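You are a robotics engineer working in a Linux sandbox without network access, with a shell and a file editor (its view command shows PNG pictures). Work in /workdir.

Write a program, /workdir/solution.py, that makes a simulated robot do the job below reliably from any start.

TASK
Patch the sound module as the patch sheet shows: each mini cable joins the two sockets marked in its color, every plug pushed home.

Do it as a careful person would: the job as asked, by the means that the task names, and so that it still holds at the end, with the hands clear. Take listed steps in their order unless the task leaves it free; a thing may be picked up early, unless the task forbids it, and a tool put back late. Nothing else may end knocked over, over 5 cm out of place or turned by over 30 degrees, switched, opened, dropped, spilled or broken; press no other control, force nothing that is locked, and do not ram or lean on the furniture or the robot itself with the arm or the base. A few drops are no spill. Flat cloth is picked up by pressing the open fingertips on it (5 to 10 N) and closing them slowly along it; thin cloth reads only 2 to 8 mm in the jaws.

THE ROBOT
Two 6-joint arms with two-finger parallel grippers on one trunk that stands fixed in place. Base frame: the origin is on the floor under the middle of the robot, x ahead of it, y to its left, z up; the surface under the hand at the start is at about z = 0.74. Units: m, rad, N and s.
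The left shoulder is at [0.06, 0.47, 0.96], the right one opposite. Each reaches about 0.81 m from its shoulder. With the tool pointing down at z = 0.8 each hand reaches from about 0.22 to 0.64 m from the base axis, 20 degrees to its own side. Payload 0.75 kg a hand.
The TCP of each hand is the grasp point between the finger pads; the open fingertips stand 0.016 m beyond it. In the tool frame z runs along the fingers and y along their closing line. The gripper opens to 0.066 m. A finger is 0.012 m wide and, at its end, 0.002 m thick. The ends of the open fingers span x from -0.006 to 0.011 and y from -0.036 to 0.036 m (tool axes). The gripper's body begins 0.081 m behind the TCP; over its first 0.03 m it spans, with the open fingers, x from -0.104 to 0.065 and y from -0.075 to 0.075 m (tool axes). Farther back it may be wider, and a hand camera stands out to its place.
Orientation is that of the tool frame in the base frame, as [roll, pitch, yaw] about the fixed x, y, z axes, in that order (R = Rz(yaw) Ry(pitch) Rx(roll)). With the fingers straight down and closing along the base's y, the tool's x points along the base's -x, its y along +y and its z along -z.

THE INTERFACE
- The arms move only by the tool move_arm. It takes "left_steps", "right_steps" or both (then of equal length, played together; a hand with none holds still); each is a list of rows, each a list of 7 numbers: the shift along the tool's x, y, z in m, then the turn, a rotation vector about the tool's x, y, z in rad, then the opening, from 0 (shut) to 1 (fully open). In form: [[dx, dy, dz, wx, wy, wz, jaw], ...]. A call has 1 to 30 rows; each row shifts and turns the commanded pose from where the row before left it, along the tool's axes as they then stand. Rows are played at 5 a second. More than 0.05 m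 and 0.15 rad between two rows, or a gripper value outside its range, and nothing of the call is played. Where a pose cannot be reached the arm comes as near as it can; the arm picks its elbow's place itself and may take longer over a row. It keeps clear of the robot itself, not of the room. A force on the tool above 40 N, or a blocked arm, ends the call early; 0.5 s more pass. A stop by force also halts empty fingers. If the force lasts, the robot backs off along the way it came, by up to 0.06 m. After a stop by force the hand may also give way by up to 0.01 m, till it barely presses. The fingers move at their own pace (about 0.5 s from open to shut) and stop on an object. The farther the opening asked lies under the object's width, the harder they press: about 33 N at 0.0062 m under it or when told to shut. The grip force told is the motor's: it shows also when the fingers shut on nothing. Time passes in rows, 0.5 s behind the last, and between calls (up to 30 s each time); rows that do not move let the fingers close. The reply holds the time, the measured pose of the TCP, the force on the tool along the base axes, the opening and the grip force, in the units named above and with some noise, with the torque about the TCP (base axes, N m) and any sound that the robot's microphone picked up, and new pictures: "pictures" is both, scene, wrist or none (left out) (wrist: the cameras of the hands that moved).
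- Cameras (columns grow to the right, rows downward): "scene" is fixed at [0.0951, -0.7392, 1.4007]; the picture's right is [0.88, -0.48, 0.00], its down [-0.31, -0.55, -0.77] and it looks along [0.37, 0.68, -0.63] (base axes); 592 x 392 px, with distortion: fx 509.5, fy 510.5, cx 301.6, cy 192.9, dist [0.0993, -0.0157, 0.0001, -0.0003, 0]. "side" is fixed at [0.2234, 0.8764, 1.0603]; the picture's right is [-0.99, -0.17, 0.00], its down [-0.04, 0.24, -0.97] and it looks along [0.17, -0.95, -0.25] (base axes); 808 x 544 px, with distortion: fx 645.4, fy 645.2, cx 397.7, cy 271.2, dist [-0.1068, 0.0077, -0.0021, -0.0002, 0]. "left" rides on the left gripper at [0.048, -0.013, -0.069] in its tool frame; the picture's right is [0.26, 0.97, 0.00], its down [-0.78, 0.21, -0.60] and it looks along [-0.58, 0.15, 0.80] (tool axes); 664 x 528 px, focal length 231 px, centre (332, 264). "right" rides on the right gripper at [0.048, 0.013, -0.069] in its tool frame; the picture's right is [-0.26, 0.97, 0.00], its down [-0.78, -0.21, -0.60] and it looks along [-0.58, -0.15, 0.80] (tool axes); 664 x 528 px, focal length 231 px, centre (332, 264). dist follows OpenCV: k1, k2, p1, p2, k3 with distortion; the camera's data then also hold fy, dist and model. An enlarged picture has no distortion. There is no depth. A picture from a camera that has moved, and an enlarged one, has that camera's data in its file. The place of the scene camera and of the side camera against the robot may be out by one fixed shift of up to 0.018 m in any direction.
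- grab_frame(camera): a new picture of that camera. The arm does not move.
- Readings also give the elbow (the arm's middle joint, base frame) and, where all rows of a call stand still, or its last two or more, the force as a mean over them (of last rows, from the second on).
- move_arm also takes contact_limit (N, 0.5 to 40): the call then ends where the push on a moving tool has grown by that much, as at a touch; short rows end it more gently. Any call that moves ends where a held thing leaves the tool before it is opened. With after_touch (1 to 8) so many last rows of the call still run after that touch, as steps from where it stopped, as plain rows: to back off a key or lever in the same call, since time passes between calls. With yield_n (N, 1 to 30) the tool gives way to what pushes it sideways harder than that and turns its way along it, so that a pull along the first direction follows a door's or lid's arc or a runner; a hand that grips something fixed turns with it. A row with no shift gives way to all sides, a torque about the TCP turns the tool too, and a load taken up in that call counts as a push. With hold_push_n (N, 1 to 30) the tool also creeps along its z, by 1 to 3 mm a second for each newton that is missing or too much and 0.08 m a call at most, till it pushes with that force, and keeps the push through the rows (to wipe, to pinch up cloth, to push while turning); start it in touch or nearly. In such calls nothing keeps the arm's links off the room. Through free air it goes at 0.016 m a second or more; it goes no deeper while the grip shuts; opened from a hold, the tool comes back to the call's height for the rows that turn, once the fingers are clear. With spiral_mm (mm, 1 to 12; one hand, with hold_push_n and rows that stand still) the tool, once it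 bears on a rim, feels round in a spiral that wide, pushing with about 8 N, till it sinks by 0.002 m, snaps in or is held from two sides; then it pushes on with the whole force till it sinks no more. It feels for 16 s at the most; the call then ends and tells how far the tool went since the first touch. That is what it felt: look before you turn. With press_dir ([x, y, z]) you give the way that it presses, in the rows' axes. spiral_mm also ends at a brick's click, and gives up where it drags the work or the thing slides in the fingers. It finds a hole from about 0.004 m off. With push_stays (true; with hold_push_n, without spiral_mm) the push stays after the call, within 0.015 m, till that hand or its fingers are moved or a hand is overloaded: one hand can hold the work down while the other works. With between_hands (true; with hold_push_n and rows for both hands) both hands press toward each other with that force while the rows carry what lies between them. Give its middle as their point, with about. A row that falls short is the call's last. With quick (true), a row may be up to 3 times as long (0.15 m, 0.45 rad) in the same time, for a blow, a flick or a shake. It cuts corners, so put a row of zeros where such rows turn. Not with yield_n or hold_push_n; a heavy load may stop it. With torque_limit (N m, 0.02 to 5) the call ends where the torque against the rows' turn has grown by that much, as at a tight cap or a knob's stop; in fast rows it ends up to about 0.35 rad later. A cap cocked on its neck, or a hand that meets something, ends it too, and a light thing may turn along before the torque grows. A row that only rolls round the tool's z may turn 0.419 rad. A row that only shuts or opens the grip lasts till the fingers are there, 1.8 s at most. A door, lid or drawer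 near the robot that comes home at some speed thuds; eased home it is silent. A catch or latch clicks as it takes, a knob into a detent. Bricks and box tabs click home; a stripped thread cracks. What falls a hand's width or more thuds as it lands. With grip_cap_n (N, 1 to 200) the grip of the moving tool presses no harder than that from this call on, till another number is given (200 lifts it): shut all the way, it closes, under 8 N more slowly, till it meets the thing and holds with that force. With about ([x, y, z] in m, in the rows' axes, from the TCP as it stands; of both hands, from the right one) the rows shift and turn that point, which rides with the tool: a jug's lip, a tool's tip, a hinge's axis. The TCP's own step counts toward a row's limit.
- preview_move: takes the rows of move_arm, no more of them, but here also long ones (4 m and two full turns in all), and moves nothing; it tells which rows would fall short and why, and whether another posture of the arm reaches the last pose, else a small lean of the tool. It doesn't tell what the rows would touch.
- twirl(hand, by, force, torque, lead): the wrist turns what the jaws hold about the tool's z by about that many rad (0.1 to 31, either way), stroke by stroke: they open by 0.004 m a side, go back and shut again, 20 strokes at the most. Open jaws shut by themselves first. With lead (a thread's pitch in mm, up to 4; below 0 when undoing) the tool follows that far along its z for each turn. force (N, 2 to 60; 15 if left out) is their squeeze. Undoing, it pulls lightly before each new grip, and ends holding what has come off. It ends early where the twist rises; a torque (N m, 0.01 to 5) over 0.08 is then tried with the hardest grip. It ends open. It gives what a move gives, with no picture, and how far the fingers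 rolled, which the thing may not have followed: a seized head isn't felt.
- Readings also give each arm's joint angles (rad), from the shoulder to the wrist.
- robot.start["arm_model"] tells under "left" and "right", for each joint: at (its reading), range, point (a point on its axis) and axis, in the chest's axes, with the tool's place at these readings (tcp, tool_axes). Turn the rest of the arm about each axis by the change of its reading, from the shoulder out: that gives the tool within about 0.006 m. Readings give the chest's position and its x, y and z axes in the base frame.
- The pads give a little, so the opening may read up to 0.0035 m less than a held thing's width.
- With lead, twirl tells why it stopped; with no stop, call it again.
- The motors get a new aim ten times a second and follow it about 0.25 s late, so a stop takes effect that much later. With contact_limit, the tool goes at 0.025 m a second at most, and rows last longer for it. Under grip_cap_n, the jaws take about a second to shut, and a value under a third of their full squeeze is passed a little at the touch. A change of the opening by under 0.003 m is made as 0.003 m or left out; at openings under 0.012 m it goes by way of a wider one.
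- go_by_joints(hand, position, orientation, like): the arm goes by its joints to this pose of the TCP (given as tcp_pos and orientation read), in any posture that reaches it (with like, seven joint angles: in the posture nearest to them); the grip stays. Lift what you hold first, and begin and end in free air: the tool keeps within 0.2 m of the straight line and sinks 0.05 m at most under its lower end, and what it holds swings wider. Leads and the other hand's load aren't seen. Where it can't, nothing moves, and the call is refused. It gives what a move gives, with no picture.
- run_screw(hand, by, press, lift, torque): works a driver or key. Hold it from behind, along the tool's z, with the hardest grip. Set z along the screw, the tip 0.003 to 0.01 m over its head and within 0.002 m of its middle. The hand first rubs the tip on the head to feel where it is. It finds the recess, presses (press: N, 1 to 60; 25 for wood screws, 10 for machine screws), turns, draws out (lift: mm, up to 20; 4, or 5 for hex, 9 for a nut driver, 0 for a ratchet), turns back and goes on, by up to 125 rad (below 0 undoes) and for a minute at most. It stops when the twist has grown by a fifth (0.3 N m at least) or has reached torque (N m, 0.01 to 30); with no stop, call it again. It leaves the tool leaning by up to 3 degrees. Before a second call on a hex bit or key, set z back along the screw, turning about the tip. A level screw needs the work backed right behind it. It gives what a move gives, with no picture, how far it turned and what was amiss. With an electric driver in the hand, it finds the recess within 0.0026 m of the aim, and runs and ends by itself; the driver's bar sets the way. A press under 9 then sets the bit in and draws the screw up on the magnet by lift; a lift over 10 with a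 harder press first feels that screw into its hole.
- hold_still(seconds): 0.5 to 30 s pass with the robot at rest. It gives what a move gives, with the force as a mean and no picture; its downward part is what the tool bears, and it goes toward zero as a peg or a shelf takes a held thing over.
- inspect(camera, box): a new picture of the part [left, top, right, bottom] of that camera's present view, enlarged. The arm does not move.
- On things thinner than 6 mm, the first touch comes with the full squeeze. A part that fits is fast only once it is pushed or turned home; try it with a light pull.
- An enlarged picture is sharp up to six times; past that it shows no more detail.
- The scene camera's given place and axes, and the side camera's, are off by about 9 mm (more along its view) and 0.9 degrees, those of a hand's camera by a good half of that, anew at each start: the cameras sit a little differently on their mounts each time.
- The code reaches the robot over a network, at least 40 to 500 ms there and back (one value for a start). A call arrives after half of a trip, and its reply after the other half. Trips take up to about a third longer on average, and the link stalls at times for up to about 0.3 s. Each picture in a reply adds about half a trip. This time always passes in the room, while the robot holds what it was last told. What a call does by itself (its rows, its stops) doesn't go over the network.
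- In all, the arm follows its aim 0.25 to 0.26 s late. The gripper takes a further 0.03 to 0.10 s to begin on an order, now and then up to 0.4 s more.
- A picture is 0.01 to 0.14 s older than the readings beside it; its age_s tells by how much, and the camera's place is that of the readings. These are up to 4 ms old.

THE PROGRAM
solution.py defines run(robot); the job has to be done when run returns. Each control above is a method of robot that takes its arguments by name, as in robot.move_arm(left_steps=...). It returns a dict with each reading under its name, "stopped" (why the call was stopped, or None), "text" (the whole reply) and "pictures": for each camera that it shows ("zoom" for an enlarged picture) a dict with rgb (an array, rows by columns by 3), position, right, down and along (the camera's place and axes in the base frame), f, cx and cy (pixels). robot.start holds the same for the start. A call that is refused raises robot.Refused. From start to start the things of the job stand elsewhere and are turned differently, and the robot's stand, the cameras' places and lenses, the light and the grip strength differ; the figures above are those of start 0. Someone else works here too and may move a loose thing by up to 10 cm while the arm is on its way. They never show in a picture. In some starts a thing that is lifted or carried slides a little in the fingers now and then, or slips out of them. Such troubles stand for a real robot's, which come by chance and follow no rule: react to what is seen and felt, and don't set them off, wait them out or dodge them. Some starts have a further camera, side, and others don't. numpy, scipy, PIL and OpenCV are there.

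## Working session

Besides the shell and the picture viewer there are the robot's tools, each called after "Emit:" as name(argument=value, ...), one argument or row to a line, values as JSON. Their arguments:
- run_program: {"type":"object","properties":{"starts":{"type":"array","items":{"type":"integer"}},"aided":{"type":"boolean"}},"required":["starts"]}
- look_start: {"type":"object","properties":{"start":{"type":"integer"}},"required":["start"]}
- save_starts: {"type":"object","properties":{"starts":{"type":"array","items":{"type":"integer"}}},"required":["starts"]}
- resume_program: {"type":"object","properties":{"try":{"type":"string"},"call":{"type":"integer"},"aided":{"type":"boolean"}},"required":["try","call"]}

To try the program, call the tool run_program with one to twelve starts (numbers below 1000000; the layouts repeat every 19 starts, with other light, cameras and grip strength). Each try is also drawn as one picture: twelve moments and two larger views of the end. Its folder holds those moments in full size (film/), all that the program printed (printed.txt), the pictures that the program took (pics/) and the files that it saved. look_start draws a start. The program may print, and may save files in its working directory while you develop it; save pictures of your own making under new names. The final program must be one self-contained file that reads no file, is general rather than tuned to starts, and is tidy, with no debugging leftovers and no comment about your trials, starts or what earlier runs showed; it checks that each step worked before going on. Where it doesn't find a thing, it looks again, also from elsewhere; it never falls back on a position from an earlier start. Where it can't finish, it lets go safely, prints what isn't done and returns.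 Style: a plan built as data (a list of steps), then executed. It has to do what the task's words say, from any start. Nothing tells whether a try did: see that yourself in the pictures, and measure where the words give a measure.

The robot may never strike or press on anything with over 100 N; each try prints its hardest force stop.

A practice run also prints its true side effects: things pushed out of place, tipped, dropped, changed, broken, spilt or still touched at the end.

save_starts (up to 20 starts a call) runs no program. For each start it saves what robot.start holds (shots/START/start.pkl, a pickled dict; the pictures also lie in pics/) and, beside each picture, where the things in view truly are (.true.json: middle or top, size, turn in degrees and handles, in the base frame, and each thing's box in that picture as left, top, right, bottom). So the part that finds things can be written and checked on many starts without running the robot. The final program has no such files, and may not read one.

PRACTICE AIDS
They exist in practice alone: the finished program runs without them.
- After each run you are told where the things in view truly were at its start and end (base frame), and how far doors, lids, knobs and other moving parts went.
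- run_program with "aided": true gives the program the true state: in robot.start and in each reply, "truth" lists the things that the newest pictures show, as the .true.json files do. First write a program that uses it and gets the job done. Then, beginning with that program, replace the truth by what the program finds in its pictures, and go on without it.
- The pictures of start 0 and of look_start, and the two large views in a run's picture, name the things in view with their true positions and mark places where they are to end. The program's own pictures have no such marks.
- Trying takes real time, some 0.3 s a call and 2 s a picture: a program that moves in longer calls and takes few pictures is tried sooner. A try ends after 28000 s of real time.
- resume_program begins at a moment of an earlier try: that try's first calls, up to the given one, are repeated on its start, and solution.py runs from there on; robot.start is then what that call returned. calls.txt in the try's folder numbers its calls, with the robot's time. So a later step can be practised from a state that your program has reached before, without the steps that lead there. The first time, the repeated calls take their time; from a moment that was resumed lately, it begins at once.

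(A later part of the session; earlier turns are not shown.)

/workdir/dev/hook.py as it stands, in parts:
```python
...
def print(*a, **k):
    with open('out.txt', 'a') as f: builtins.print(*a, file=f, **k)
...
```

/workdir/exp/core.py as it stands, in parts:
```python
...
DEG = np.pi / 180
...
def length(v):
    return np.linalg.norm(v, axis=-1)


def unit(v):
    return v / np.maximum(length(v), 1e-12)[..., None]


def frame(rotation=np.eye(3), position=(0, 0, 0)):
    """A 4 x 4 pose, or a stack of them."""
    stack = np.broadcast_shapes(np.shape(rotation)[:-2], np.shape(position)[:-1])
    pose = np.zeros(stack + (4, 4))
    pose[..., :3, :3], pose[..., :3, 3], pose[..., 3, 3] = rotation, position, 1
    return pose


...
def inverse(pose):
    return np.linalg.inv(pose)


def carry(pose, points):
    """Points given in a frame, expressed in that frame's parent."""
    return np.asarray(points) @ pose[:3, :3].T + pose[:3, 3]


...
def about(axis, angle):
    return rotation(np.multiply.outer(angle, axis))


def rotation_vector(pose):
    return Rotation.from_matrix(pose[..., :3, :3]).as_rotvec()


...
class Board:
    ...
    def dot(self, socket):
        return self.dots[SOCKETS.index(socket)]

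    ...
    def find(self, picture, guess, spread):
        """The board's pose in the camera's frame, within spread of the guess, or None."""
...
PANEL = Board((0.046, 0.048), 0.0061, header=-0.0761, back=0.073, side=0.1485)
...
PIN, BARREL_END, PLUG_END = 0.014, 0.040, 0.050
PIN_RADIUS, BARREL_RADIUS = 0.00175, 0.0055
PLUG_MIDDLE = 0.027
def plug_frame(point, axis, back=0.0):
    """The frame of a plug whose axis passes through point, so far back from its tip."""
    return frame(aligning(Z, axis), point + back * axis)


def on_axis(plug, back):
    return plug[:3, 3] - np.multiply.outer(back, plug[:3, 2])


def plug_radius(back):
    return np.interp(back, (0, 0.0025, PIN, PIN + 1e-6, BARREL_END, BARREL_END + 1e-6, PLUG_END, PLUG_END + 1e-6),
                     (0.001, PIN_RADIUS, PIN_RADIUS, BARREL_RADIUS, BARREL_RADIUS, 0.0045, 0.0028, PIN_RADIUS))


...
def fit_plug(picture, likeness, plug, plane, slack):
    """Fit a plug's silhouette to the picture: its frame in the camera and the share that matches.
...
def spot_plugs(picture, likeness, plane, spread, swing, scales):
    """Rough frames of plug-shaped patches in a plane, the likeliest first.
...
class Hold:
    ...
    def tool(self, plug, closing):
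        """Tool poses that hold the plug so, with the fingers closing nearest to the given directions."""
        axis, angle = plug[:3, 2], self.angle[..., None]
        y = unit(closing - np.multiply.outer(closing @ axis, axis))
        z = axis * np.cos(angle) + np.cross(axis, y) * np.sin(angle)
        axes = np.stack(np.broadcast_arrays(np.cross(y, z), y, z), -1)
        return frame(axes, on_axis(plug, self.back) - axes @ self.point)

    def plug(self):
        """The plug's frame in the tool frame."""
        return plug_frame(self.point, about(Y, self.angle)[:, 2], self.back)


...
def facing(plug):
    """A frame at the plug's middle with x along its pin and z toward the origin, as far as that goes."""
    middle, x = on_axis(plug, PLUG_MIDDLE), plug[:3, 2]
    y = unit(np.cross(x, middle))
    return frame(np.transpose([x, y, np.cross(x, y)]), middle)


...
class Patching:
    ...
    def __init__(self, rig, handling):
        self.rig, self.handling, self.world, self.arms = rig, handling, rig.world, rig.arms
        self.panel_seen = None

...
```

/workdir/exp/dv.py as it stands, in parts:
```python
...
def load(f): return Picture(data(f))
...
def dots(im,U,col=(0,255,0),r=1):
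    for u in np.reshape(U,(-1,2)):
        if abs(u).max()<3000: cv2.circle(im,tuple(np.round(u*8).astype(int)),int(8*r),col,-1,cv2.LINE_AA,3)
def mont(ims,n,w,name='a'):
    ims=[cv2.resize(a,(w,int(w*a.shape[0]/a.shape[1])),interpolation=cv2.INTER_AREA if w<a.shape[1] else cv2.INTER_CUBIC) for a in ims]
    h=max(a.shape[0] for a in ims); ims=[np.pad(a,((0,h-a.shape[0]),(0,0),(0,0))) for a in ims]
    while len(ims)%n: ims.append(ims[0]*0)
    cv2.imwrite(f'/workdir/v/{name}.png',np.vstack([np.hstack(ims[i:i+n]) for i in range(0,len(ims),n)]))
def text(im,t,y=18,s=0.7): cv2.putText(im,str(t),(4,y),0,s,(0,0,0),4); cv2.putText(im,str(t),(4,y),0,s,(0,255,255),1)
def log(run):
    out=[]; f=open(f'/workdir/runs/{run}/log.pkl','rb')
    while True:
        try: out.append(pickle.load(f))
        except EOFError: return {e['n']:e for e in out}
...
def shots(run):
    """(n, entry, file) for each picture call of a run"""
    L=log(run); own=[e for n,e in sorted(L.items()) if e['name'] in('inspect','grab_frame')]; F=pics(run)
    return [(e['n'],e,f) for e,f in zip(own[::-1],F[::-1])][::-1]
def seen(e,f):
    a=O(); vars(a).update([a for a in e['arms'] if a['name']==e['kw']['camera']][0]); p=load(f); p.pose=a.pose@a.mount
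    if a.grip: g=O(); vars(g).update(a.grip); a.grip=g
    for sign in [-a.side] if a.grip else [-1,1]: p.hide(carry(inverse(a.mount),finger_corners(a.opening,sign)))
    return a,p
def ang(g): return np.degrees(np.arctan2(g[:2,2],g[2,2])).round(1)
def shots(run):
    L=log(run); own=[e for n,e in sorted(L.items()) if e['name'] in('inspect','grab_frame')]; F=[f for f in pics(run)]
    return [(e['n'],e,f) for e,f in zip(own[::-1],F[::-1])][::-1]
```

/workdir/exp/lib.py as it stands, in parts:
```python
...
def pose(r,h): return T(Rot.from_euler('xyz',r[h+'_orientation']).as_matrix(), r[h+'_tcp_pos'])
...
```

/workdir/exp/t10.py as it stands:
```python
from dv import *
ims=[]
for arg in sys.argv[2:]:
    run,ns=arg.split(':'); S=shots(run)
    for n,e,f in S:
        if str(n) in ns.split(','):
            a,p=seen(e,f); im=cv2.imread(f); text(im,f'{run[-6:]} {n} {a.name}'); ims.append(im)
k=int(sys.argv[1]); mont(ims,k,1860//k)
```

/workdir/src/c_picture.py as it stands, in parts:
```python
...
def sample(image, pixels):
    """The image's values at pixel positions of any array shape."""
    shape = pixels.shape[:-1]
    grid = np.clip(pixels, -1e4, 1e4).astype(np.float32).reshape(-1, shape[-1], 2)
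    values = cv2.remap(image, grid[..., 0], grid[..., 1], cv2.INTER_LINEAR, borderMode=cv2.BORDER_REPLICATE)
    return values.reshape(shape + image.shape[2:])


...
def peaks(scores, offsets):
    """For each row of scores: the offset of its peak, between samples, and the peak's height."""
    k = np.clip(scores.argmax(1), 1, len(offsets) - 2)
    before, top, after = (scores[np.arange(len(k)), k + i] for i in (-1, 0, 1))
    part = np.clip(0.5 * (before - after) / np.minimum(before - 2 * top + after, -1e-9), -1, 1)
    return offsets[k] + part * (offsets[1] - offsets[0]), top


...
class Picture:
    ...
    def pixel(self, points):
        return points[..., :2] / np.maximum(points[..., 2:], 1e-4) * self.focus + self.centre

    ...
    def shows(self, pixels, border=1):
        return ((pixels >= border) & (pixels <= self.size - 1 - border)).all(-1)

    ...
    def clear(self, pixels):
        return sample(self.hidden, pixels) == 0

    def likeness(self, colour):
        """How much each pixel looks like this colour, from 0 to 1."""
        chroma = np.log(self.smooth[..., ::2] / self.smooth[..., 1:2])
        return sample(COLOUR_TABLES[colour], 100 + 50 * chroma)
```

```bash
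cd /workdir/exp && cat > t12.py <<'EOF'
# the held plug, re-projected to one fixed virtual view, for several pictures
from dv import *
ims=[]
for arg in sys.argv[2:]:
    run,ns=arg.split(':'); S=shots(run); ref=None
    for n,e,f in S:
        if str(n) in ns.split(','):
            a,p=seen(e,f); im=cv2.imread(f)
            if ref is None:
                g=inverse(a.mount)@a.grip.plug; c=on_axis(g,.018); z=unit(c); y=unit(np.cross(np.cross(z,-g[:3,2]),z)); ref=np.transpose([np.cross(y,z),y,z])
            u,v=np.meshgrid(np.arange(300)-150,np.arange(560)-280); rays=np.stack([u,v,0*u+900],-1)@ref.T
            w=sample(im,p.pixel(rays)); w=np.clip(w*1.4,0,255).astype(np.uint8)
            for k in range(40,560,60): w[k,::6]=(255,255,0)
            w[::6,150]=(255,255,0); text(w,f'{run[-1]} {n}'); ims.append(w)
k=int(sys.argv[1]); mont(ims,k,1800//k)
EOF
python3 t12.py 6 023_start3:187,193,207,209,211,216 023_start2:77,83,87,89,91,96
```

```text
(no output)
```

View /workdir/v/a.png

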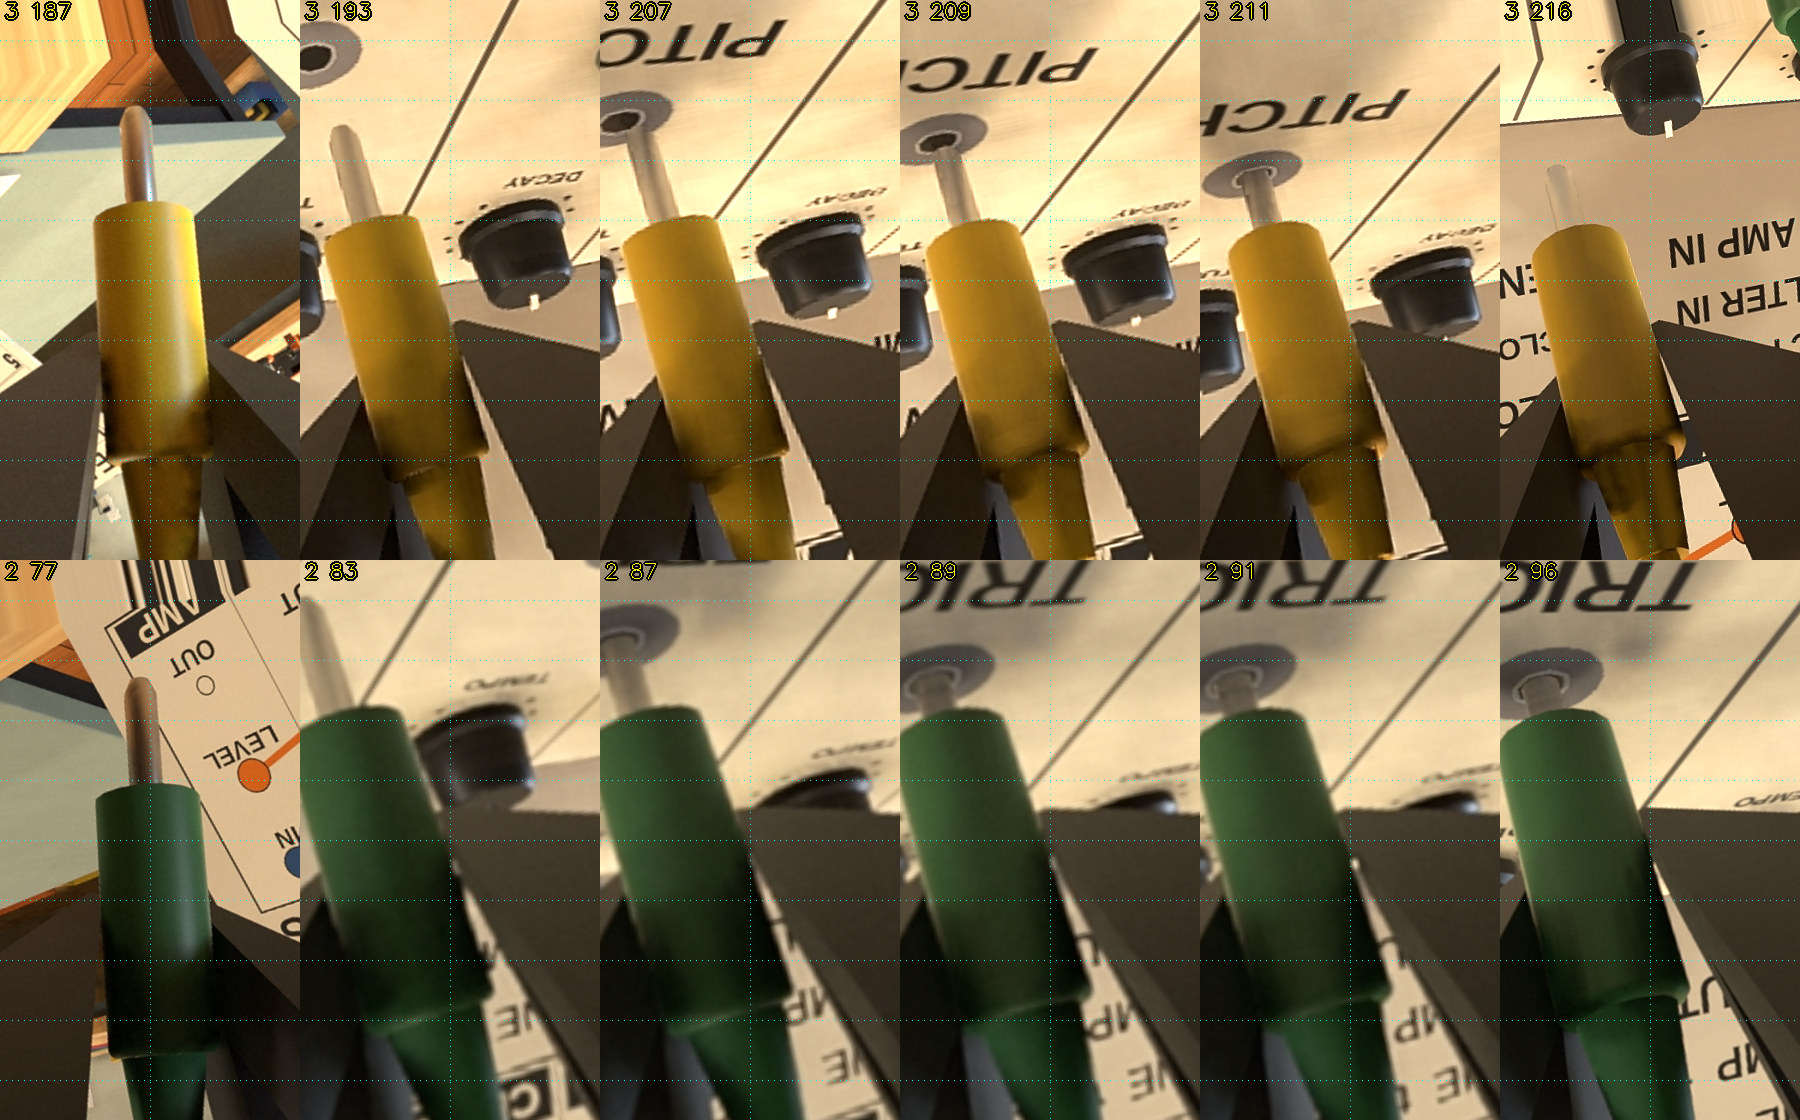

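```bash
cd /workdir && cd exp && cat > t13.py <<'EOF'
from dv import *
for run,n0,n1,sock in [('023_start3',66,90,(1,2)),('023_start3',94,116,(1,1)),('023_start3',189,211,(1,3))]:
    L=log(run); prev=None
    for n,e,f in shots(run):
        if n0<=n<=n1:
            P=L[n+1]['panel_seen']
            a,p=seen(e,f); s=PANEL.find(p,inverse(p.pose)@P,0.015)
            if s is None: continue
            h=carry(p.pose@s,PANEL.dot(sock)); 
            if prev is None: prev=h
            print(n,((h-prev)*1e3).round(1),np.degrees(rotation_vector(p.pose@s)).round(2))
    print()
EOF
python3 t13.py; python3 fr.py 023_start3 right 189 211; python3 fr.py 023_start3 left 94 116
```

```text
66 [0. 0. 0.] [ 2.18  1.23 -4.5 ]
68 [-1.3 -1.8 -0.2] [ 2.13  1.21 -4.48]
70 [-1.4 -2.3 -0. ] [ 1.94  1.3  -4.61]
72 [-1.1 -2.9 -0.3] [ 1.9   1.28 -4.77]
74 [-1.  -2.9 -0.2] [ 2.01  1.37 -4.74]
76 [-0.9 -2.5 -0.4] [ 1.99  1.27 -4.64]
78 [-0.9 -2.7 -0.4] [ 1.94  1.21 -4.73]
80 [-1.  -2.4 -0.6] [ 1.89  1.27 -4.78]
82 [-1.1 -2.8 -0.3] [ 1.93  1.25 -4.85]
84 [-1.  -3.  -0.3] [ 1.91  1.41 -4.79]
86 [-0.6 -3.1 -0.4] [ 1.96  1.28 -4.71]
88 [-0.5 -3.1 -0.4] [ 1.96  1.28 -4.62]
90 [-0.4 -3.4 -0.1] [ 1.9   1.27 -4.68]

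94 [0. 0. 0.] [ 1.02 -2.26 -6.2 ]
96 [-2.6  1.7 -1.1] [ 1.04 -2.15 -6.38]
98 [-3.2 -0.  -0.5] [ 0.87 -2.13 -6.35]
100 [-4.1 -1.4  0.1] [ 0.78 -2.1  -6.58]
102 [-3.6  0.5 -0.9] [ 1.02 -2.14 -6.3 ]
104 [-4.3 -1.9  0. ] [ 0.75 -2.06 -6.7 ]
106 [-3.9 -0.7 -0.4] [ 0.89 -2.18 -6.55]
108 [-3.7 -0.8 -0.6] [ 0.9  -2.19 -6.43]
110 [-3.7 -0.8 -0.6] [ 0.88 -2.21 -6.43]
112 [-3.7 -0.6 -0.3] [ 0.81 -2.22 -6.49]
114 [-4.  -1.  -0.4] [ 0.8  -2.15 -6.54]
116 [-3.9 -0.9 -0.5] [ 0.84 -2.17 -6.47]

189 [0. 0. 0.] [ 2.64  0.69 -4.38]
191 [-2.1 -2.3 -0. ] [ 2.47  0.79 -4.26]
193 [-1.2 -3.1 -0.2] [ 2.19  0.84 -4.76]
195 [-1.6 -3.2 -0.1] [ 2.39  0.9  -4.38]
197 [-0.9 -3.3  0.2] [ 2.34  0.79 -4.52]
199 [-1.  -3.2  0.2] [ 2.33  0.8  -4.5 ]
201 [-1.2 -3.1  0.2] [ 2.41  0.88 -4.33]
203 [-0.7 -3.3  0.3] [ 2.27  0.76 -4.51]
205 [-1.2 -3.   0.3] [ 2.39  0.9  -4.25]
207 [-1.4 -3.3  0.1] [ 2.36  0.88 -4.4 ]
209 [-0.8 -3.   0.3] [ 2.42  0.85 -4.33]
211 [-0.9 -3.5  0.3] [ 2.43  0.84 -4.36]

190  4 dcmd  -54  213 -269   69  -54  -75 | dq  -52  215 -260   81  -52  -91 | cmd-q   -3   13  -12   -6   -4    5 | -tau/K    4    2   -2   -2   -8    1 
192  3 dcmd  -32   36  -88  374   40 -338 | dq  -33   42  -95  366   37 -333 | cmd-q   -3    7   -5    2   -1   -0 | -tau/K    2   -1   -4   -3  -10    1 
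194  3 dcmd   28  -23   89 -323  -66  314 | dq   23   -0   73 -302  -60  303 | cmd-q    2  -16   11  -19   -7   11 | -tau/K   -4    0    3    2    6   -1 
196  1 dcmd   -8   -9   17   11   -2  -10 | dq   -1    0   13    4   -2   -7 | cmd-q   -5  -25   15  -12   -7    8 | -tau/K   -6    5    5    5   11   -2 
198  1 dcmd   -3   -4  -15    7   -3  -10 | dq   -4   -1    2    7   -3   -8 | cmd-q   -4  -28   -3  -12   -8    6 | -tau/K   -3   -9   -4   -5   -3    0 
200  1 dcmd   11   -1   29 -103  -12  102 | dq    4   -1   14 -106  -11  100 | cmd-q    2  -28   13   -9   -8    8 | -tau/K   -5   -4    2    0    6   -1 
202  2 dcmd  -15   -3  -43  168   25 -166 | dq  -10   -1  -22  160   15 -157 | cmd-q   -3  -29   -9   -1    2   -1 | -tau/K   -0   -4   -1   -2   -0    0 
204  2 dcmd   15    8   38 -168  -27  165 | dq    9   -1   33 -173  -23  174 | cmd-q    3  -20   -4    4   -2   -9 | -tau/K   -6   -2    2    1    6   -0 
206  3 dcmd   -1   43  -14  -26  -10   25 | dq    1    8  -11   -5   -3   -1 | cmd-q    1   15   -7  -17   -9   17 | -tau/K    2    5   -1   -2   -7   -1 
208 11 dcmd    4  -26   41  -10    8   12 | dq    3  -13   28  -26   -6   28 | cmd-q    1    2    5   -1    5    1 | -tau/K   -5    8    4    5    7   -1 
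210 11 dcmd    4  -24   20  -20   -3   21 | dq    3   -6   21  -18   -4   23 | cmd-q    2  -16    4   -3    6   -0 | -tau/K   -4    8    6    8   10   -1 
 95  4 dcmd   63  189 -193  104  -25  -46 | dq   62  189 -181   96  -30  -41 | cmd-q    0   15   -4   21    5  -16 | -tau/K   -1    4   -2    6   -5    1 
 97  2 dcmd   -1   42   25   97   21 -110 | dq    0   48    6  101   22 -117 | cmd-q   -1    9   15   17    4   -9 | -tau/K    1    4    1   -3    0   -0 
 99  2 dcmd  -15   29   22  105   57 -118 | dq  -12   26   28  114   54 -125 | cmd-q   -3   12    9    8    6   -2 | -tau/K    0    5    2   -3   -1    1 
101  3 dcmd   24  -61  -50 -191 -110  194 | dq   22  -16  -39 -171  -98  179 | cmd-q   -1  -33   -2  -11   -6   13 | -tau/K   -5    4    3   -6   -3    0 
103  4 dcmd  -24   64   58  253  151 -244 | dq  -22   20   41  231  132 -221 | cmd-q   -4   11   16   11   14  -10 | -tau/K   -0    6    2   -4   -2    0 
105  3 dcmd   10  -52  -27 -106  -77   95 | dq    5   -9  -16 -104  -64   95 | cmd-q    2  -32    4   10    1  -10 | -tau/K   -2   -2   -0    0   -1   -1 
107  1 dcmd    6  -11   12  -11  -11   11 | dq    4   -6   -2  -11   -6   13 | cmd-q    3  -38   18    9   -4  -12 | -tau/K    4    2    3   -7    1   -0 
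109  1 dcmd  -10   -4    2   -9   -2   -1 | dq   -6   -3    1   -9    1   -3 | cmd-q   -1  -39   19    9   -7  -10 | -tau/K    2    4    4  -10    1   -1 
111  3 dcmd    6   53  -15   33   17  -34 | dq    4   -1    6   25    0  -29 | cmd-q    1   15   -3   16   10  -16 | -tau/K   -5    3   -2    5   -4    0 
113 11 dcmd   -4  -27   25    5   -7  -11 | dq   -0    4    5    5   -3  -14 | cmd-q   -3  -16   17   16    6  -13 | -tau/K   -4    1    2   -4    0    0 
115 11 dcmd    2  -10   -3   -9   -9    6 | dq    2   -0   -3  -12   -7   12 | cmd-q   -2  -26   18   18    4  -18 | -tau/K    1    5    5  -11    1    1 
```

```bash
cd /workdir/exp && cat > ds.py <<'EOF'
# dataset of plug pictures from runs: (tag, arm, picture, colour, plug guess in camera frame, kind)
from dv import *
def colour_at(run,n):
    c='green'
    for l in open(f'/workdir/runs/{run}/out.txt'):
        if l.startswith('[') and ' pick ' in l and int(l[1:].split()[0])<=n: c=l.split()[-1]
    return c
def item(run,n):
    e,f=[(e,f) for k,e,f in shots(run) if k==n][0]; a,p=seen(e,f); c=colour_at(run,n); p.file=f
    if a.grip: g=inverse(a.mount)@a.grip.plug
    else:
        lk=p.likeness(c); want=inverse(a.mount)@plug_frame(np.array([.0045,0,.012]),X,PLUG_MIDDLE); plane=facing(want)
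        cs=spot_plugs(p,lk,plane,.025,36*DEG,(.88,1,1.14)); g=min(cs,key=lambda g:length(unit(g[:3,3])-unit(want[:3,3])))
    return a,p,c,g
EOF
cat > t14.py <<'EOF'
from ds import *
ims=[]
for run,n in [('023_start1',27),('023_start1',55),('023_start2',40),('023_start3',18),('023_start3',145),('023_start3',70),('023_start3',88),('023_start3',90),('023_start3',100),('023_start3',195)]:
    a,p,c,g=item(run,n)
    if not a.grip: g,sh=fit_plug(p,p.likeness(c),g,facing(g),(.025,.2))
    side=unit(np.cross(g[:3,2],g[:3,3]))
    b,s=np.meshgrid(np.arange(-4,56,1/15)*1e-3,np.arange(-12,12,1/15)*1e-3,indexing='ij')
    P=on_axis(g,b)+s[...,None]*side; im=sample(cv2.imread(p.file),p.pixel(P)); im=(255*(im/255.)**0.7).astype(np.uint8)
    for k in (-5.5,5.5): im[::30,int((k+12)*15)]=(0,0,255); im[1::30,int((k+12)*15)]=(0,0,255);im[2::30,int((k+12)*15)]=(0,0,255)
    for k in (0,14,40,50): im[int((k+4)*15),:25]=(0,0,255)
    text(im,f'{run[-1]} {n} {p.focus/length(g[:3,3])*1e-3:.1f}px/mm'); ims.append(im)
mont(ims,5,360)
EOF
python3 t14.py
```

```text
(no output)
```

View /workdir/v/a.png

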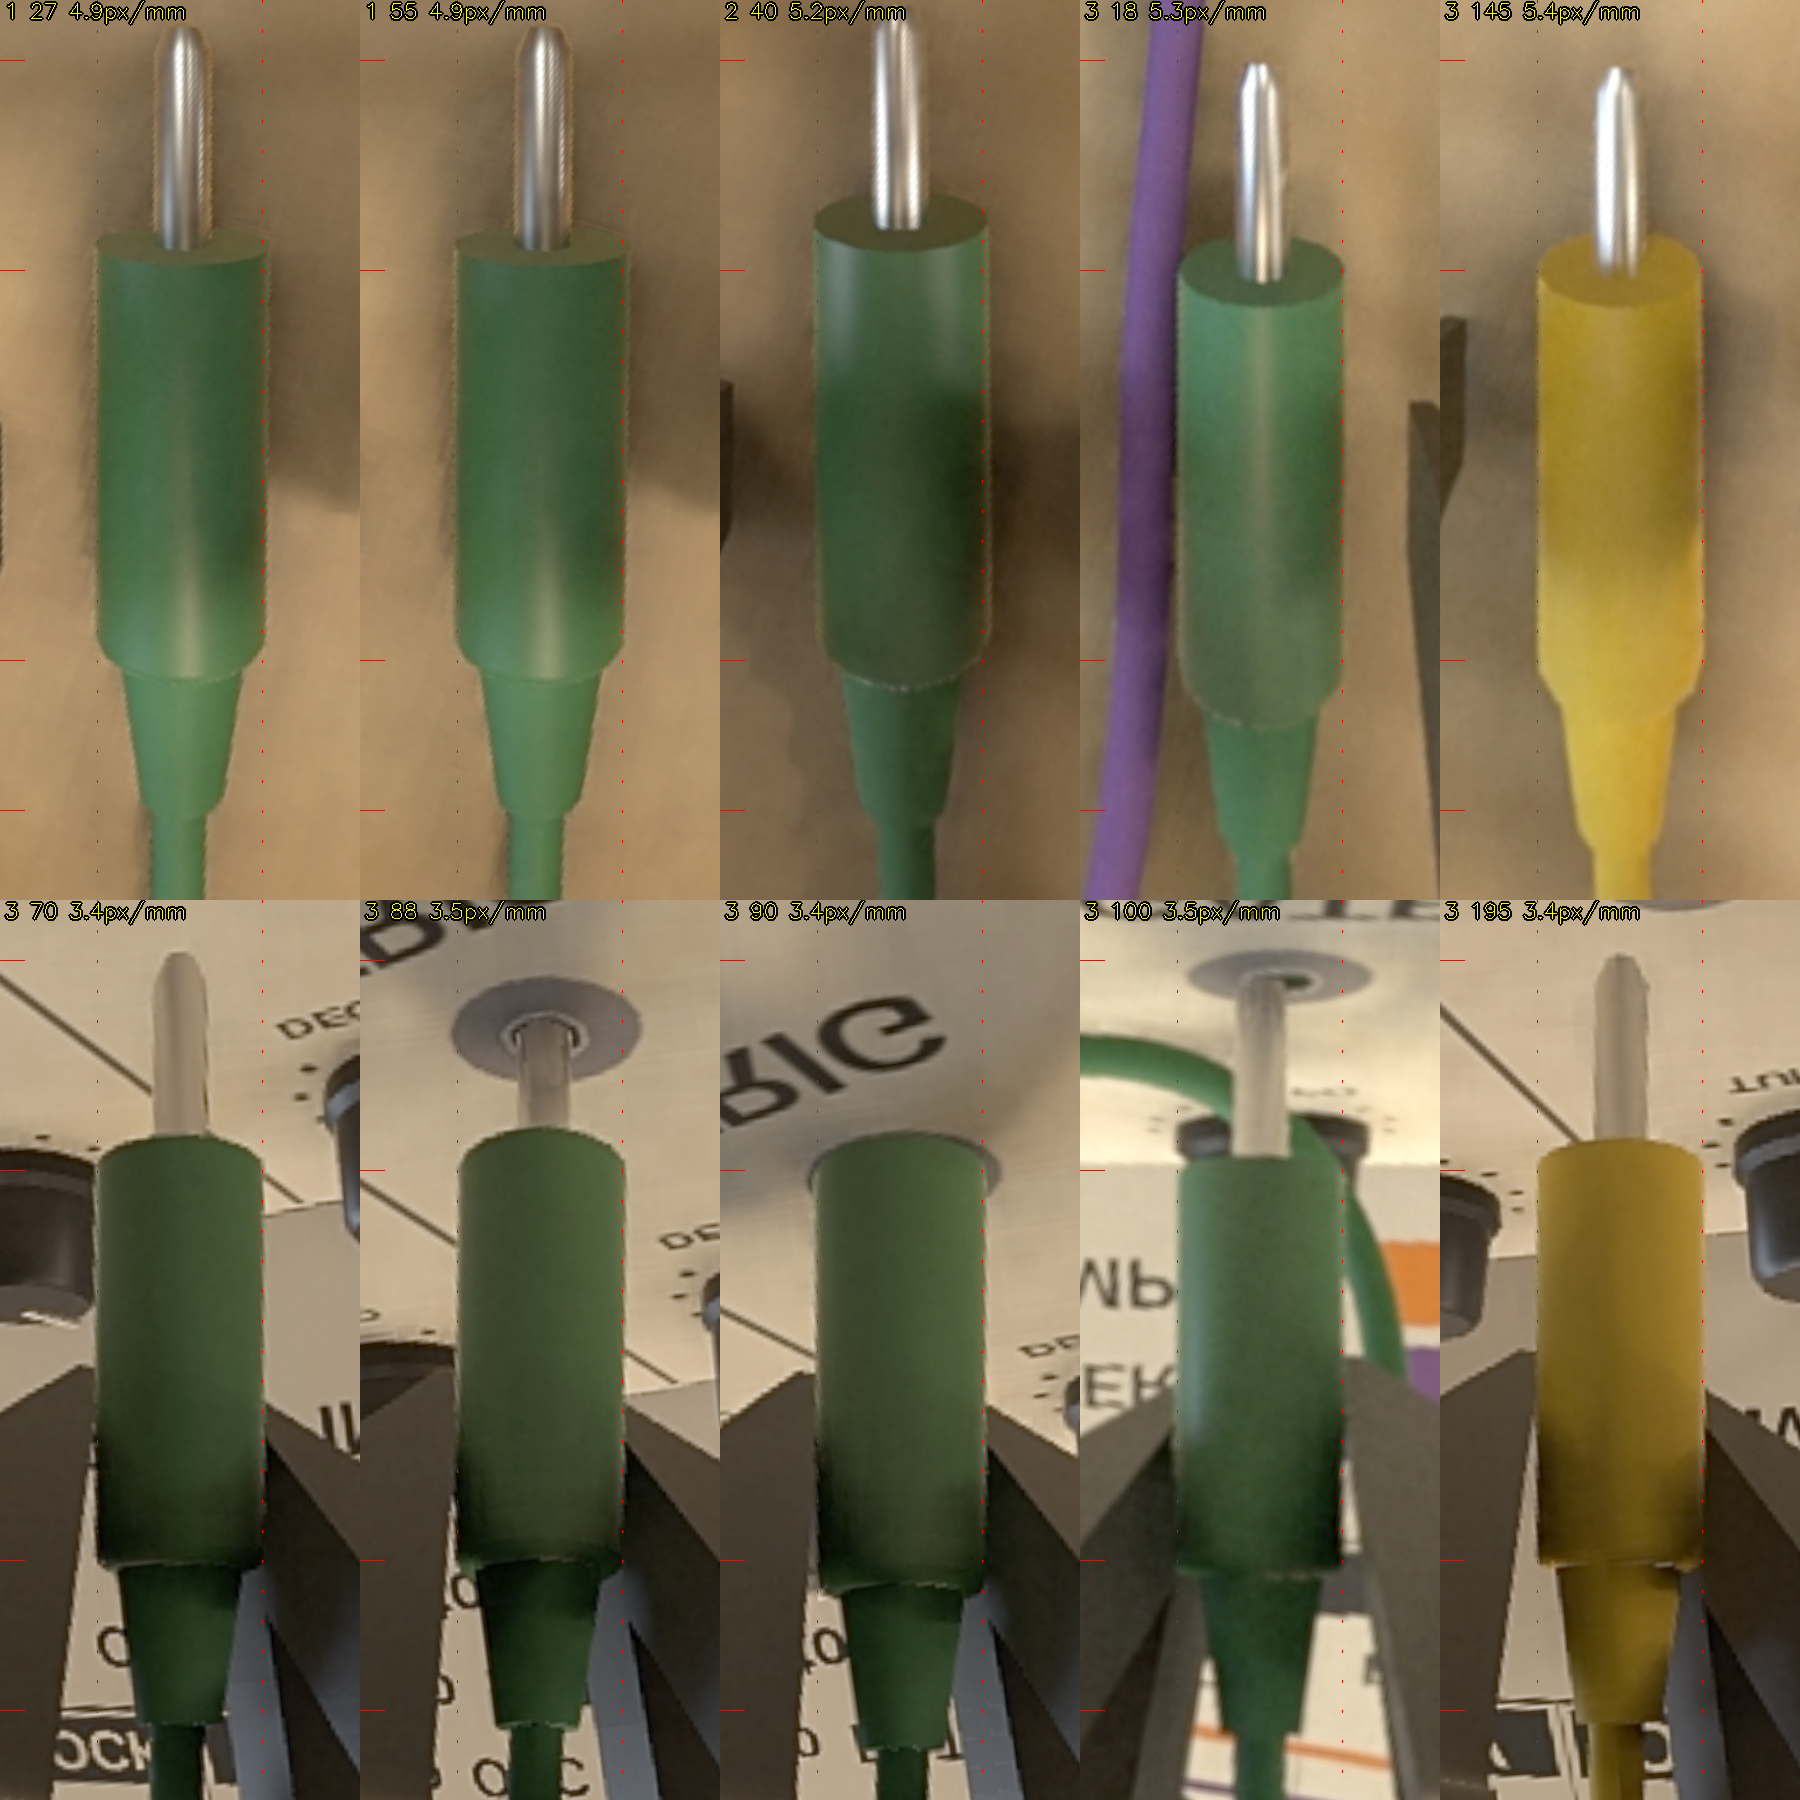

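```bash
cd /workdir/exp && cat > newfit.py <<'EOF'
from dv import *

def plug_marks():
    """Points on a plug's edges, as (back, radius, angle from the camera's side, face, gated, weight).
    face is 0 on the sides, 1 on a rim that looks forward and -1 on one that looks backward."""
    marks = []
    for backs, gated, weight in ((np.linspace(0.0152, 0.0388, 10), 1, 1), (np.linspace(0.0425, 0.0485, 3), 1, 1), (np.linspace(0.0035, 0.010, 3), 0, W['pin'])):
        marks += [(back, plug_radius(back), 90, 0, gated, weight) for back in backs]
    marks += [(PIN, BARREL_RADIUS, angle, 1, 0, W['rim']) for angle in (28, 42, 58, 122, 138, 152)]
    marks += [(BARREL_END, BARREL_RADIUS, angle, -1, 0, W['rear']) for angle in (25, 55, 65, 120)]
    marks += [(PLUG_END, 0.0028, angle, -1, 0, W['end']) for angle in (52, 128)]
    marks += [(0, 0.001, angle, 1, 0, W['tip']) for angle in (25, 155)]
    marks = np.array(marks)
    return np.vstack([marks, marks * (1, 1, -1, 1, 1, 1)]).T * np.array([1, 1, DEG, 1, 1, 1])[:, None]

W=dict(pin=0.7,rim=1.5,rear=1.2,end=1.0,tip=1.5,floor=0.4,power=0.5,gain=1.0,n=160,elite=20,d=0.7)
def setup():
    global BACK,RADIUS,ANGLE,FACE,GATED,WEIGHT,DRAWS
    BACK,RADIUS,ANGLE,FACE,GATED,WEIGHT=plug_marks()
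    DRAWS=np.random.default_rng(0).normal(size=(12,W['n']//2,5)); DRAWS=np.concatenate([DRAWS,-DRAWS],1)
setup()

def outline(tips, axes):
    """marks for a stack of plugs in the camera frame"""
    side = unit(np.cross(axes, tips)); near = np.cross(axes, side)
    distance = -(tips * near).sum(-1, keepdims=True)
    near, side = near*np.sign(distance), side
    cosine = np.where(FACE == 0, RADIUS / abs(distance), np.cos(ANGLE))
    parts = np.stack(np.broadcast_arrays(1.0, -BACK, RADIUS * np.sin(ANGLE), RADIUS * cosine), -1)
    return parts @ np.stack([tips, axes, side, near], -2)

def fit2(picture, likeness, plug, plane, slack, spread=1.0):
    middle, axis = on_axis(plug, PLUG_MIDDLE), plug[:3, 2]
    ray = unit(middle); side = unit(np.cross(axis, ray)); along = np.cross(ray, side); near = np.cross(axis, side)
    scale = picture.focus / middle[2]
    def plugs(p):
        axes = unit(axis + p[..., 3:4] * side + p[..., 4:5] * near)
        middles = (middle + p[..., :1] * side + p[..., 1:2] * along) * np.exp(p[..., 2:3])
        return middles, axes
    mean, root = np.zeros(5), np.diag([0.001, 0.0016, 0.06, 0.07, 0.14]) * spread
    for k, draws in enumerate(DRAWS):
        m, a = plugs(mean); tip = m + PLUG_MIDDLE * a
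        points = outline(tip, a)
        if points[:, 2].min() < 0.03: return plug, 0
        seen = picture.pixel(points)
        radial = points - (tip - np.outer(BACK, a))
        tangent = np.where(FACE[:, None] == 0, a, np.cross(a, unit(radial)))
        normal = unit((picture.pixel(points + 1e-4 * tangent) - seen)[:, ::-1] * (-1, 1))
        hint = picture.pixel(points + 1e-4 * np.where(FACE[:, None] == 0, unit(radial), FACE[:, None] * a)) - seen
        normal *= np.sign((normal * hint).sum(1, keepdims=True))
        visible = (abs(ANGLE) < 100 * DEG) | (FACE * (points @ a) < 0)
        shown = picture.shows(seen, 3) & picture.clear(seen) & visible
        step = max(W['d'], 0.0012 * scale * spread * 0.72 ** k)
        p = mean + draws @ root.T
        m, a = plugs(p)
        px = picture.pixel(outline(m + PLUG_MIDDLE * a, a))
        inner, outer = (sample(picture.smooth, px + s * step * normal) for s in (-1, 1))
        contrast = length(inner - outer) / np.maximum(length(inner).mean(0), 1)
        inner, outer = (sample(likeness, px + s * (step + 1.8) * normal) for s in (-1, 1))
        gate = np.clip(inner - 0.7 * outer, 0, 0.7) / 0.7
        floor = W['floor'] * min(1, k / 6)
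        energy = (contrast ** W['power'] * np.where(GATED > 0, floor + (1 - floor) * gate, min(1, 0.3+ k / 6)) * WEIGHT * shown).sum(1)
        prior = (((m - plane[:3, 3]) @ plane[:3, 2]) / slack[0]) ** 2 + ((a @ plane[:3, 2]) / slack[1]) ** 2
        elite = p[np.argsort(-(energy - W['gain'] * 0.15 * prior))[:W['elite']]]
        dev = elite - mean
        root = np.linalg.cholesky(0.8 * dev.T @ dev / len(dev) + 0.2 * root @ root.T)
        mean = elite.mean(0)
    m, a = plugs(mean)
    seen = picture.pixel(outline(m + PLUG_MIDDLE * a, a))
    offsets = np.linspace(-1, 1, 21); span = max(0.0008 * scale, 2.5)
    line = seen[:, None] + normal[:, None] * span * offsets[:, None]
    inner, outer = (sample(picture.smooth, line + s * 0.7 * normal[:, None]) for s in (-1, 1))
    contrast = length(inner - outer) / length(inner).mean(1, keepdims=True)
    inner, outer = (sample(likeness, line + s * 2.5 * normal[:, None]) for s in (-1, 1))
    gate = np.where(GATED[:, None] > 0, np.clip(inner - 0.7 * outer, 0, 0.7) / 0.7, 1)
    offset, strength = peaks(np.sqrt(contrast) * gate, offsets)
    hits = shown & (strength > np.where(GATED>0,0.08,0.2)) & (abs(offset) * span < 3 * (0.25 + 0.00004 * scale))
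    fit2.last = seen, hits, shown, np.sqrt(np.diag(root @ root.T)), energy.max()
    g = GATED > 0
    share = hits[g].sum() / max(1, shown[g].sum()) if hits[g].sum() >= 11 else 0
    fit2.rims = (hits & (FACE != 0)).sum(), (shown & (FACE != 0)).sum()
    return plug_frame(m, a, PLUG_MIDDLE), share
EOF
cat > t15.py <<'EOF'
from ds import *
import newfit; from newfit import *
for kv in sys.argv[1:]:
    if '=' in kv: k,v=kv.split('='); newfit.W[k]=eval(v)
newfit.setup()
import os
LY=[('023_start1',n) for n in (25,27,29,40,42,53,55,57,68)]+[('023_start2',n) for n in (38,40,42)]+[('023_start3',n) for n in (16,18,20,145)]+[('023_start0',n) for n in (16,18,20)]
HD={'3Rg':[('023_start3',n) for n in (68,70,72,74,78,80,82,86,88,90)],'3Lg':[('023_start3',n) for n in (96,98,100,102,104,106,108,110,112,114,123,125,127,129,133,135)],
    '3Ry':[('023_start3',n) for n in (191,193,195,197,199,201,203,205,207,209,211)],'2Rg':[('023_start2',n) for n in (81,83,85,87,89,91)]}
if not os.path.exists('/tmp/ds.pkl'):
    D={k:item(*k) for k in LY+sum(HD.values(),[])}; pickle.dump({k:(dict(mount=a.mount,pose=a.pose),p,c,g) for k,(a,p,c,g) in D.items()},open('/tmp/ds.pkl','wb'))
D=pickle.load(open('/tmp/ds.pkl','rb'))
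F=lambda v,f='%5.1f':' '.join(f%x for x in v)
t0=time.time(); cnt=0
for name,fit in (('old',fit_plug),('new',fit2)):
    if name=='old' and 'old' not in sys.argv: continue
    R=[]
    for k in LY:
        a,p,c,g=D[k]; q,sh=fit(p,p.likeness(c),g,facing(g),(.025,.2)); t=a['mount']@q; R.append([on_axis(t,.027)[2]*1e3,np.degrees((a['pose']@t)[2,2]),sh]); cnt+=1
    R=np.array(R); print(name,'z   ',F(R[:,0])); print(name,'tilt',F(R[:,1])); print(name,'shr ',F(R[:,2],'%5.2f'))
    for tag,ks in HD.items():
        R=[]
        for k in ks:
            a,p,c,g=D[k]; tool=inverse(a['mount']); g0=D[ks[0]][3]
            q,sh=fit(p,p.likeness(c),g0,tool@frame(about(X,np.pi/2)),(.002,.2)); t=a['mount']@q; R.append([ang(t)[0],length(q[:3,3])*1e3,sh]); cnt+=1
        R=np.array(R); print(name,tag,'theta',F(R[:,0])); print(name,tag,'tipd ',F(R[:,1]), ' minshare',R[:,2].min().round(2))
print((time.time()-t0)/cnt)
EOF
python3 t15.py old
```

```text
old z     18.4  18.1  18.3  18.8  18.6  18.5  18.5  18.4  18.6  15.3  16.0  15.7  15.5  15.7  15.7  12.3  41.6  15.8  12.1
old tilt  -7.9  -7.9  -7.0  -8.1  -7.8  -6.8  -8.3  -7.1  -6.3   4.4   0.0   5.3   2.4   2.9   3.8   3.2   1.4   0.3   7.2
old shr   0.88  0.82  0.85  0.90  0.90  0.90  0.90  0.88  0.88  0.78  0.00  0.00  0.88  0.90  0.85  0.95  0.00  0.00  0.78
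old 3Rg theta  47.9  44.3  46.9  46.5  43.6  44.6  42.7  41.9  39.9  31.4
old 3Rg tipd  108.2 110.7 109.2 109.1 110.4 110.8 110.9 111.1 112.4 114.1  minshare 0.89
old 3Lg theta  58.1  60.5  55.5  63.7  59.6  58.8  58.9  57.6  59.0  58.8  56.4  53.7  57.8  59.8  58.1  58.2
old 3Lg tipd   98.7  98.6 100.6  94.0  98.6  98.9  99.3 100.0  99.2  98.8 100.1 101.3  99.3  98.0  99.2  97.9  minshare 0.74
old 3Ry theta  43.1  48.9  48.4  48.5  49.7  47.4  50.3  50.7  47.9  38.0  34.1
old 3Ry tipd  109.4 106.5 107.0 106.6 104.9 107.2 104.7 104.9 106.9 111.2 111.7  minshare 0.92
old 2Rg theta  50.7  49.9  50.8  48.5  43.0  39.3
old 2Rg tipd   89.9  90.3  89.7  91.4  93.5  94.6  minshare 0.85
new z     19.1  18.8  18.9  18.9  19.1  19.3  19.2  19.1  19.3  18.4  23.1  18.1  16.6  16.5  16.6  14.0  39.2  16.4  12.5
new tilt  -8.6  -8.3  -8.8  -8.0  -8.5  -8.9  -9.0  -8.8  -8.3  -8.1 -19.4  -7.5   1.4   1.0   1.2   1.0  -0.2  -6.3   0.7
new shr   1.00  1.00  1.00  1.00  1.00  1.00  1.00  1.00  1.00  0.50  0.42  0.58  0.88  0.88  0.85  1.00  0.69  0.77  0.69
new 3Rg theta  52.6  52.5  52.6  51.4  54.3  51.8  51.8  49.2  53.8  50.9
new 3Rg tipd  104.4 104.5 104.4 104.7 103.6 104.9 104.9 106.2 104.3 104.0  minshare 0.68
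new 3Lg theta  57.4  55.2  62.5  55.0  54.3  58.3  56.5  62.0  58.2  62.1  57.0  58.0  58.4  57.6  60.9  53.8
new 3Lg tipd   99.3  99.7  89.4  99.7 100.0  92.7  99.2  96.1  97.6  92.7  98.2  97.7  97.3  97.9  95.4  98.4  minshare 0.57
new 3Ry theta  51.9  48.0  48.6  54.7  50.8  55.6  56.0  53.5  55.4  45.4  34.5
new 3Ry tipd  103.8 105.4 105.4 102.6 104.0 101.9 101.5 103.0 102.2 108.1 112.1  minshare 0.87
new 2Rg theta  51.8  51.2  51.5  52.3  49.7  49.6
new 2Rg tipd   88.0  87.9  88.0  87.9  89.0  89.2  minshare 0.83
0.02579405999952747
```

```bash
cd /workdir/exp && cat > t16.py <<'EOF'
from ds import *
import newfit; from newfit import *
ims=[]
for arg in sys.argv[2:]:
    run,ns=arg.split(':')
    for n in map(int,ns.split(',')):
        a,p,c,g=item(run,n)
        q,sh=fit2(p,p.likeness(c),g,*((inverse(a.mount)@frame(about(X,np.pi/2)),(.002,.2)) if a.grip else (facing(g),(.025,.2))))
        seen_,hits,shown=fit2.last[:3]; im=cv2.imread(p.file); k=int(1100/(p.focus/length(q[:3,3])*.06)*10)/10
        u=p.pixel(on_axis(q,.025)); M=np.array([[k,0,310-k*u[0]],[0,k,620-k*u[1]]],float)
        big=cv2.warpAffine((255*(im/255.)**.7).astype(np.uint8),M,(620,1240),flags=cv2.INTER_CUBIC); T=lambda U:U*k+M[:,2]
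        dots(big,T(seen_[hits]),(0,255,255),2); dots(big,T(seen_[shown&~hits]),(255,0,255),2)
        t=a.mount@q; text(big,f'{run[-1]} {n} {sh:.2f} z={on_axis(t,.027)[2]*1e3:.1f} {ang(t)} E={fit2.last[4]:.1f}'); ims.append(big)
k=int(sys.argv[1]); mont(ims,k,1860//k)
EOF
python3 t16.py 4 023_start1:27 023_start2:40 023_start3:18,100 && cp ../v/a.png ../v/b.png && python3 t10.py 3 023_start1:27 023_start2:40 023_start3:18
```

```text
(no output)
```

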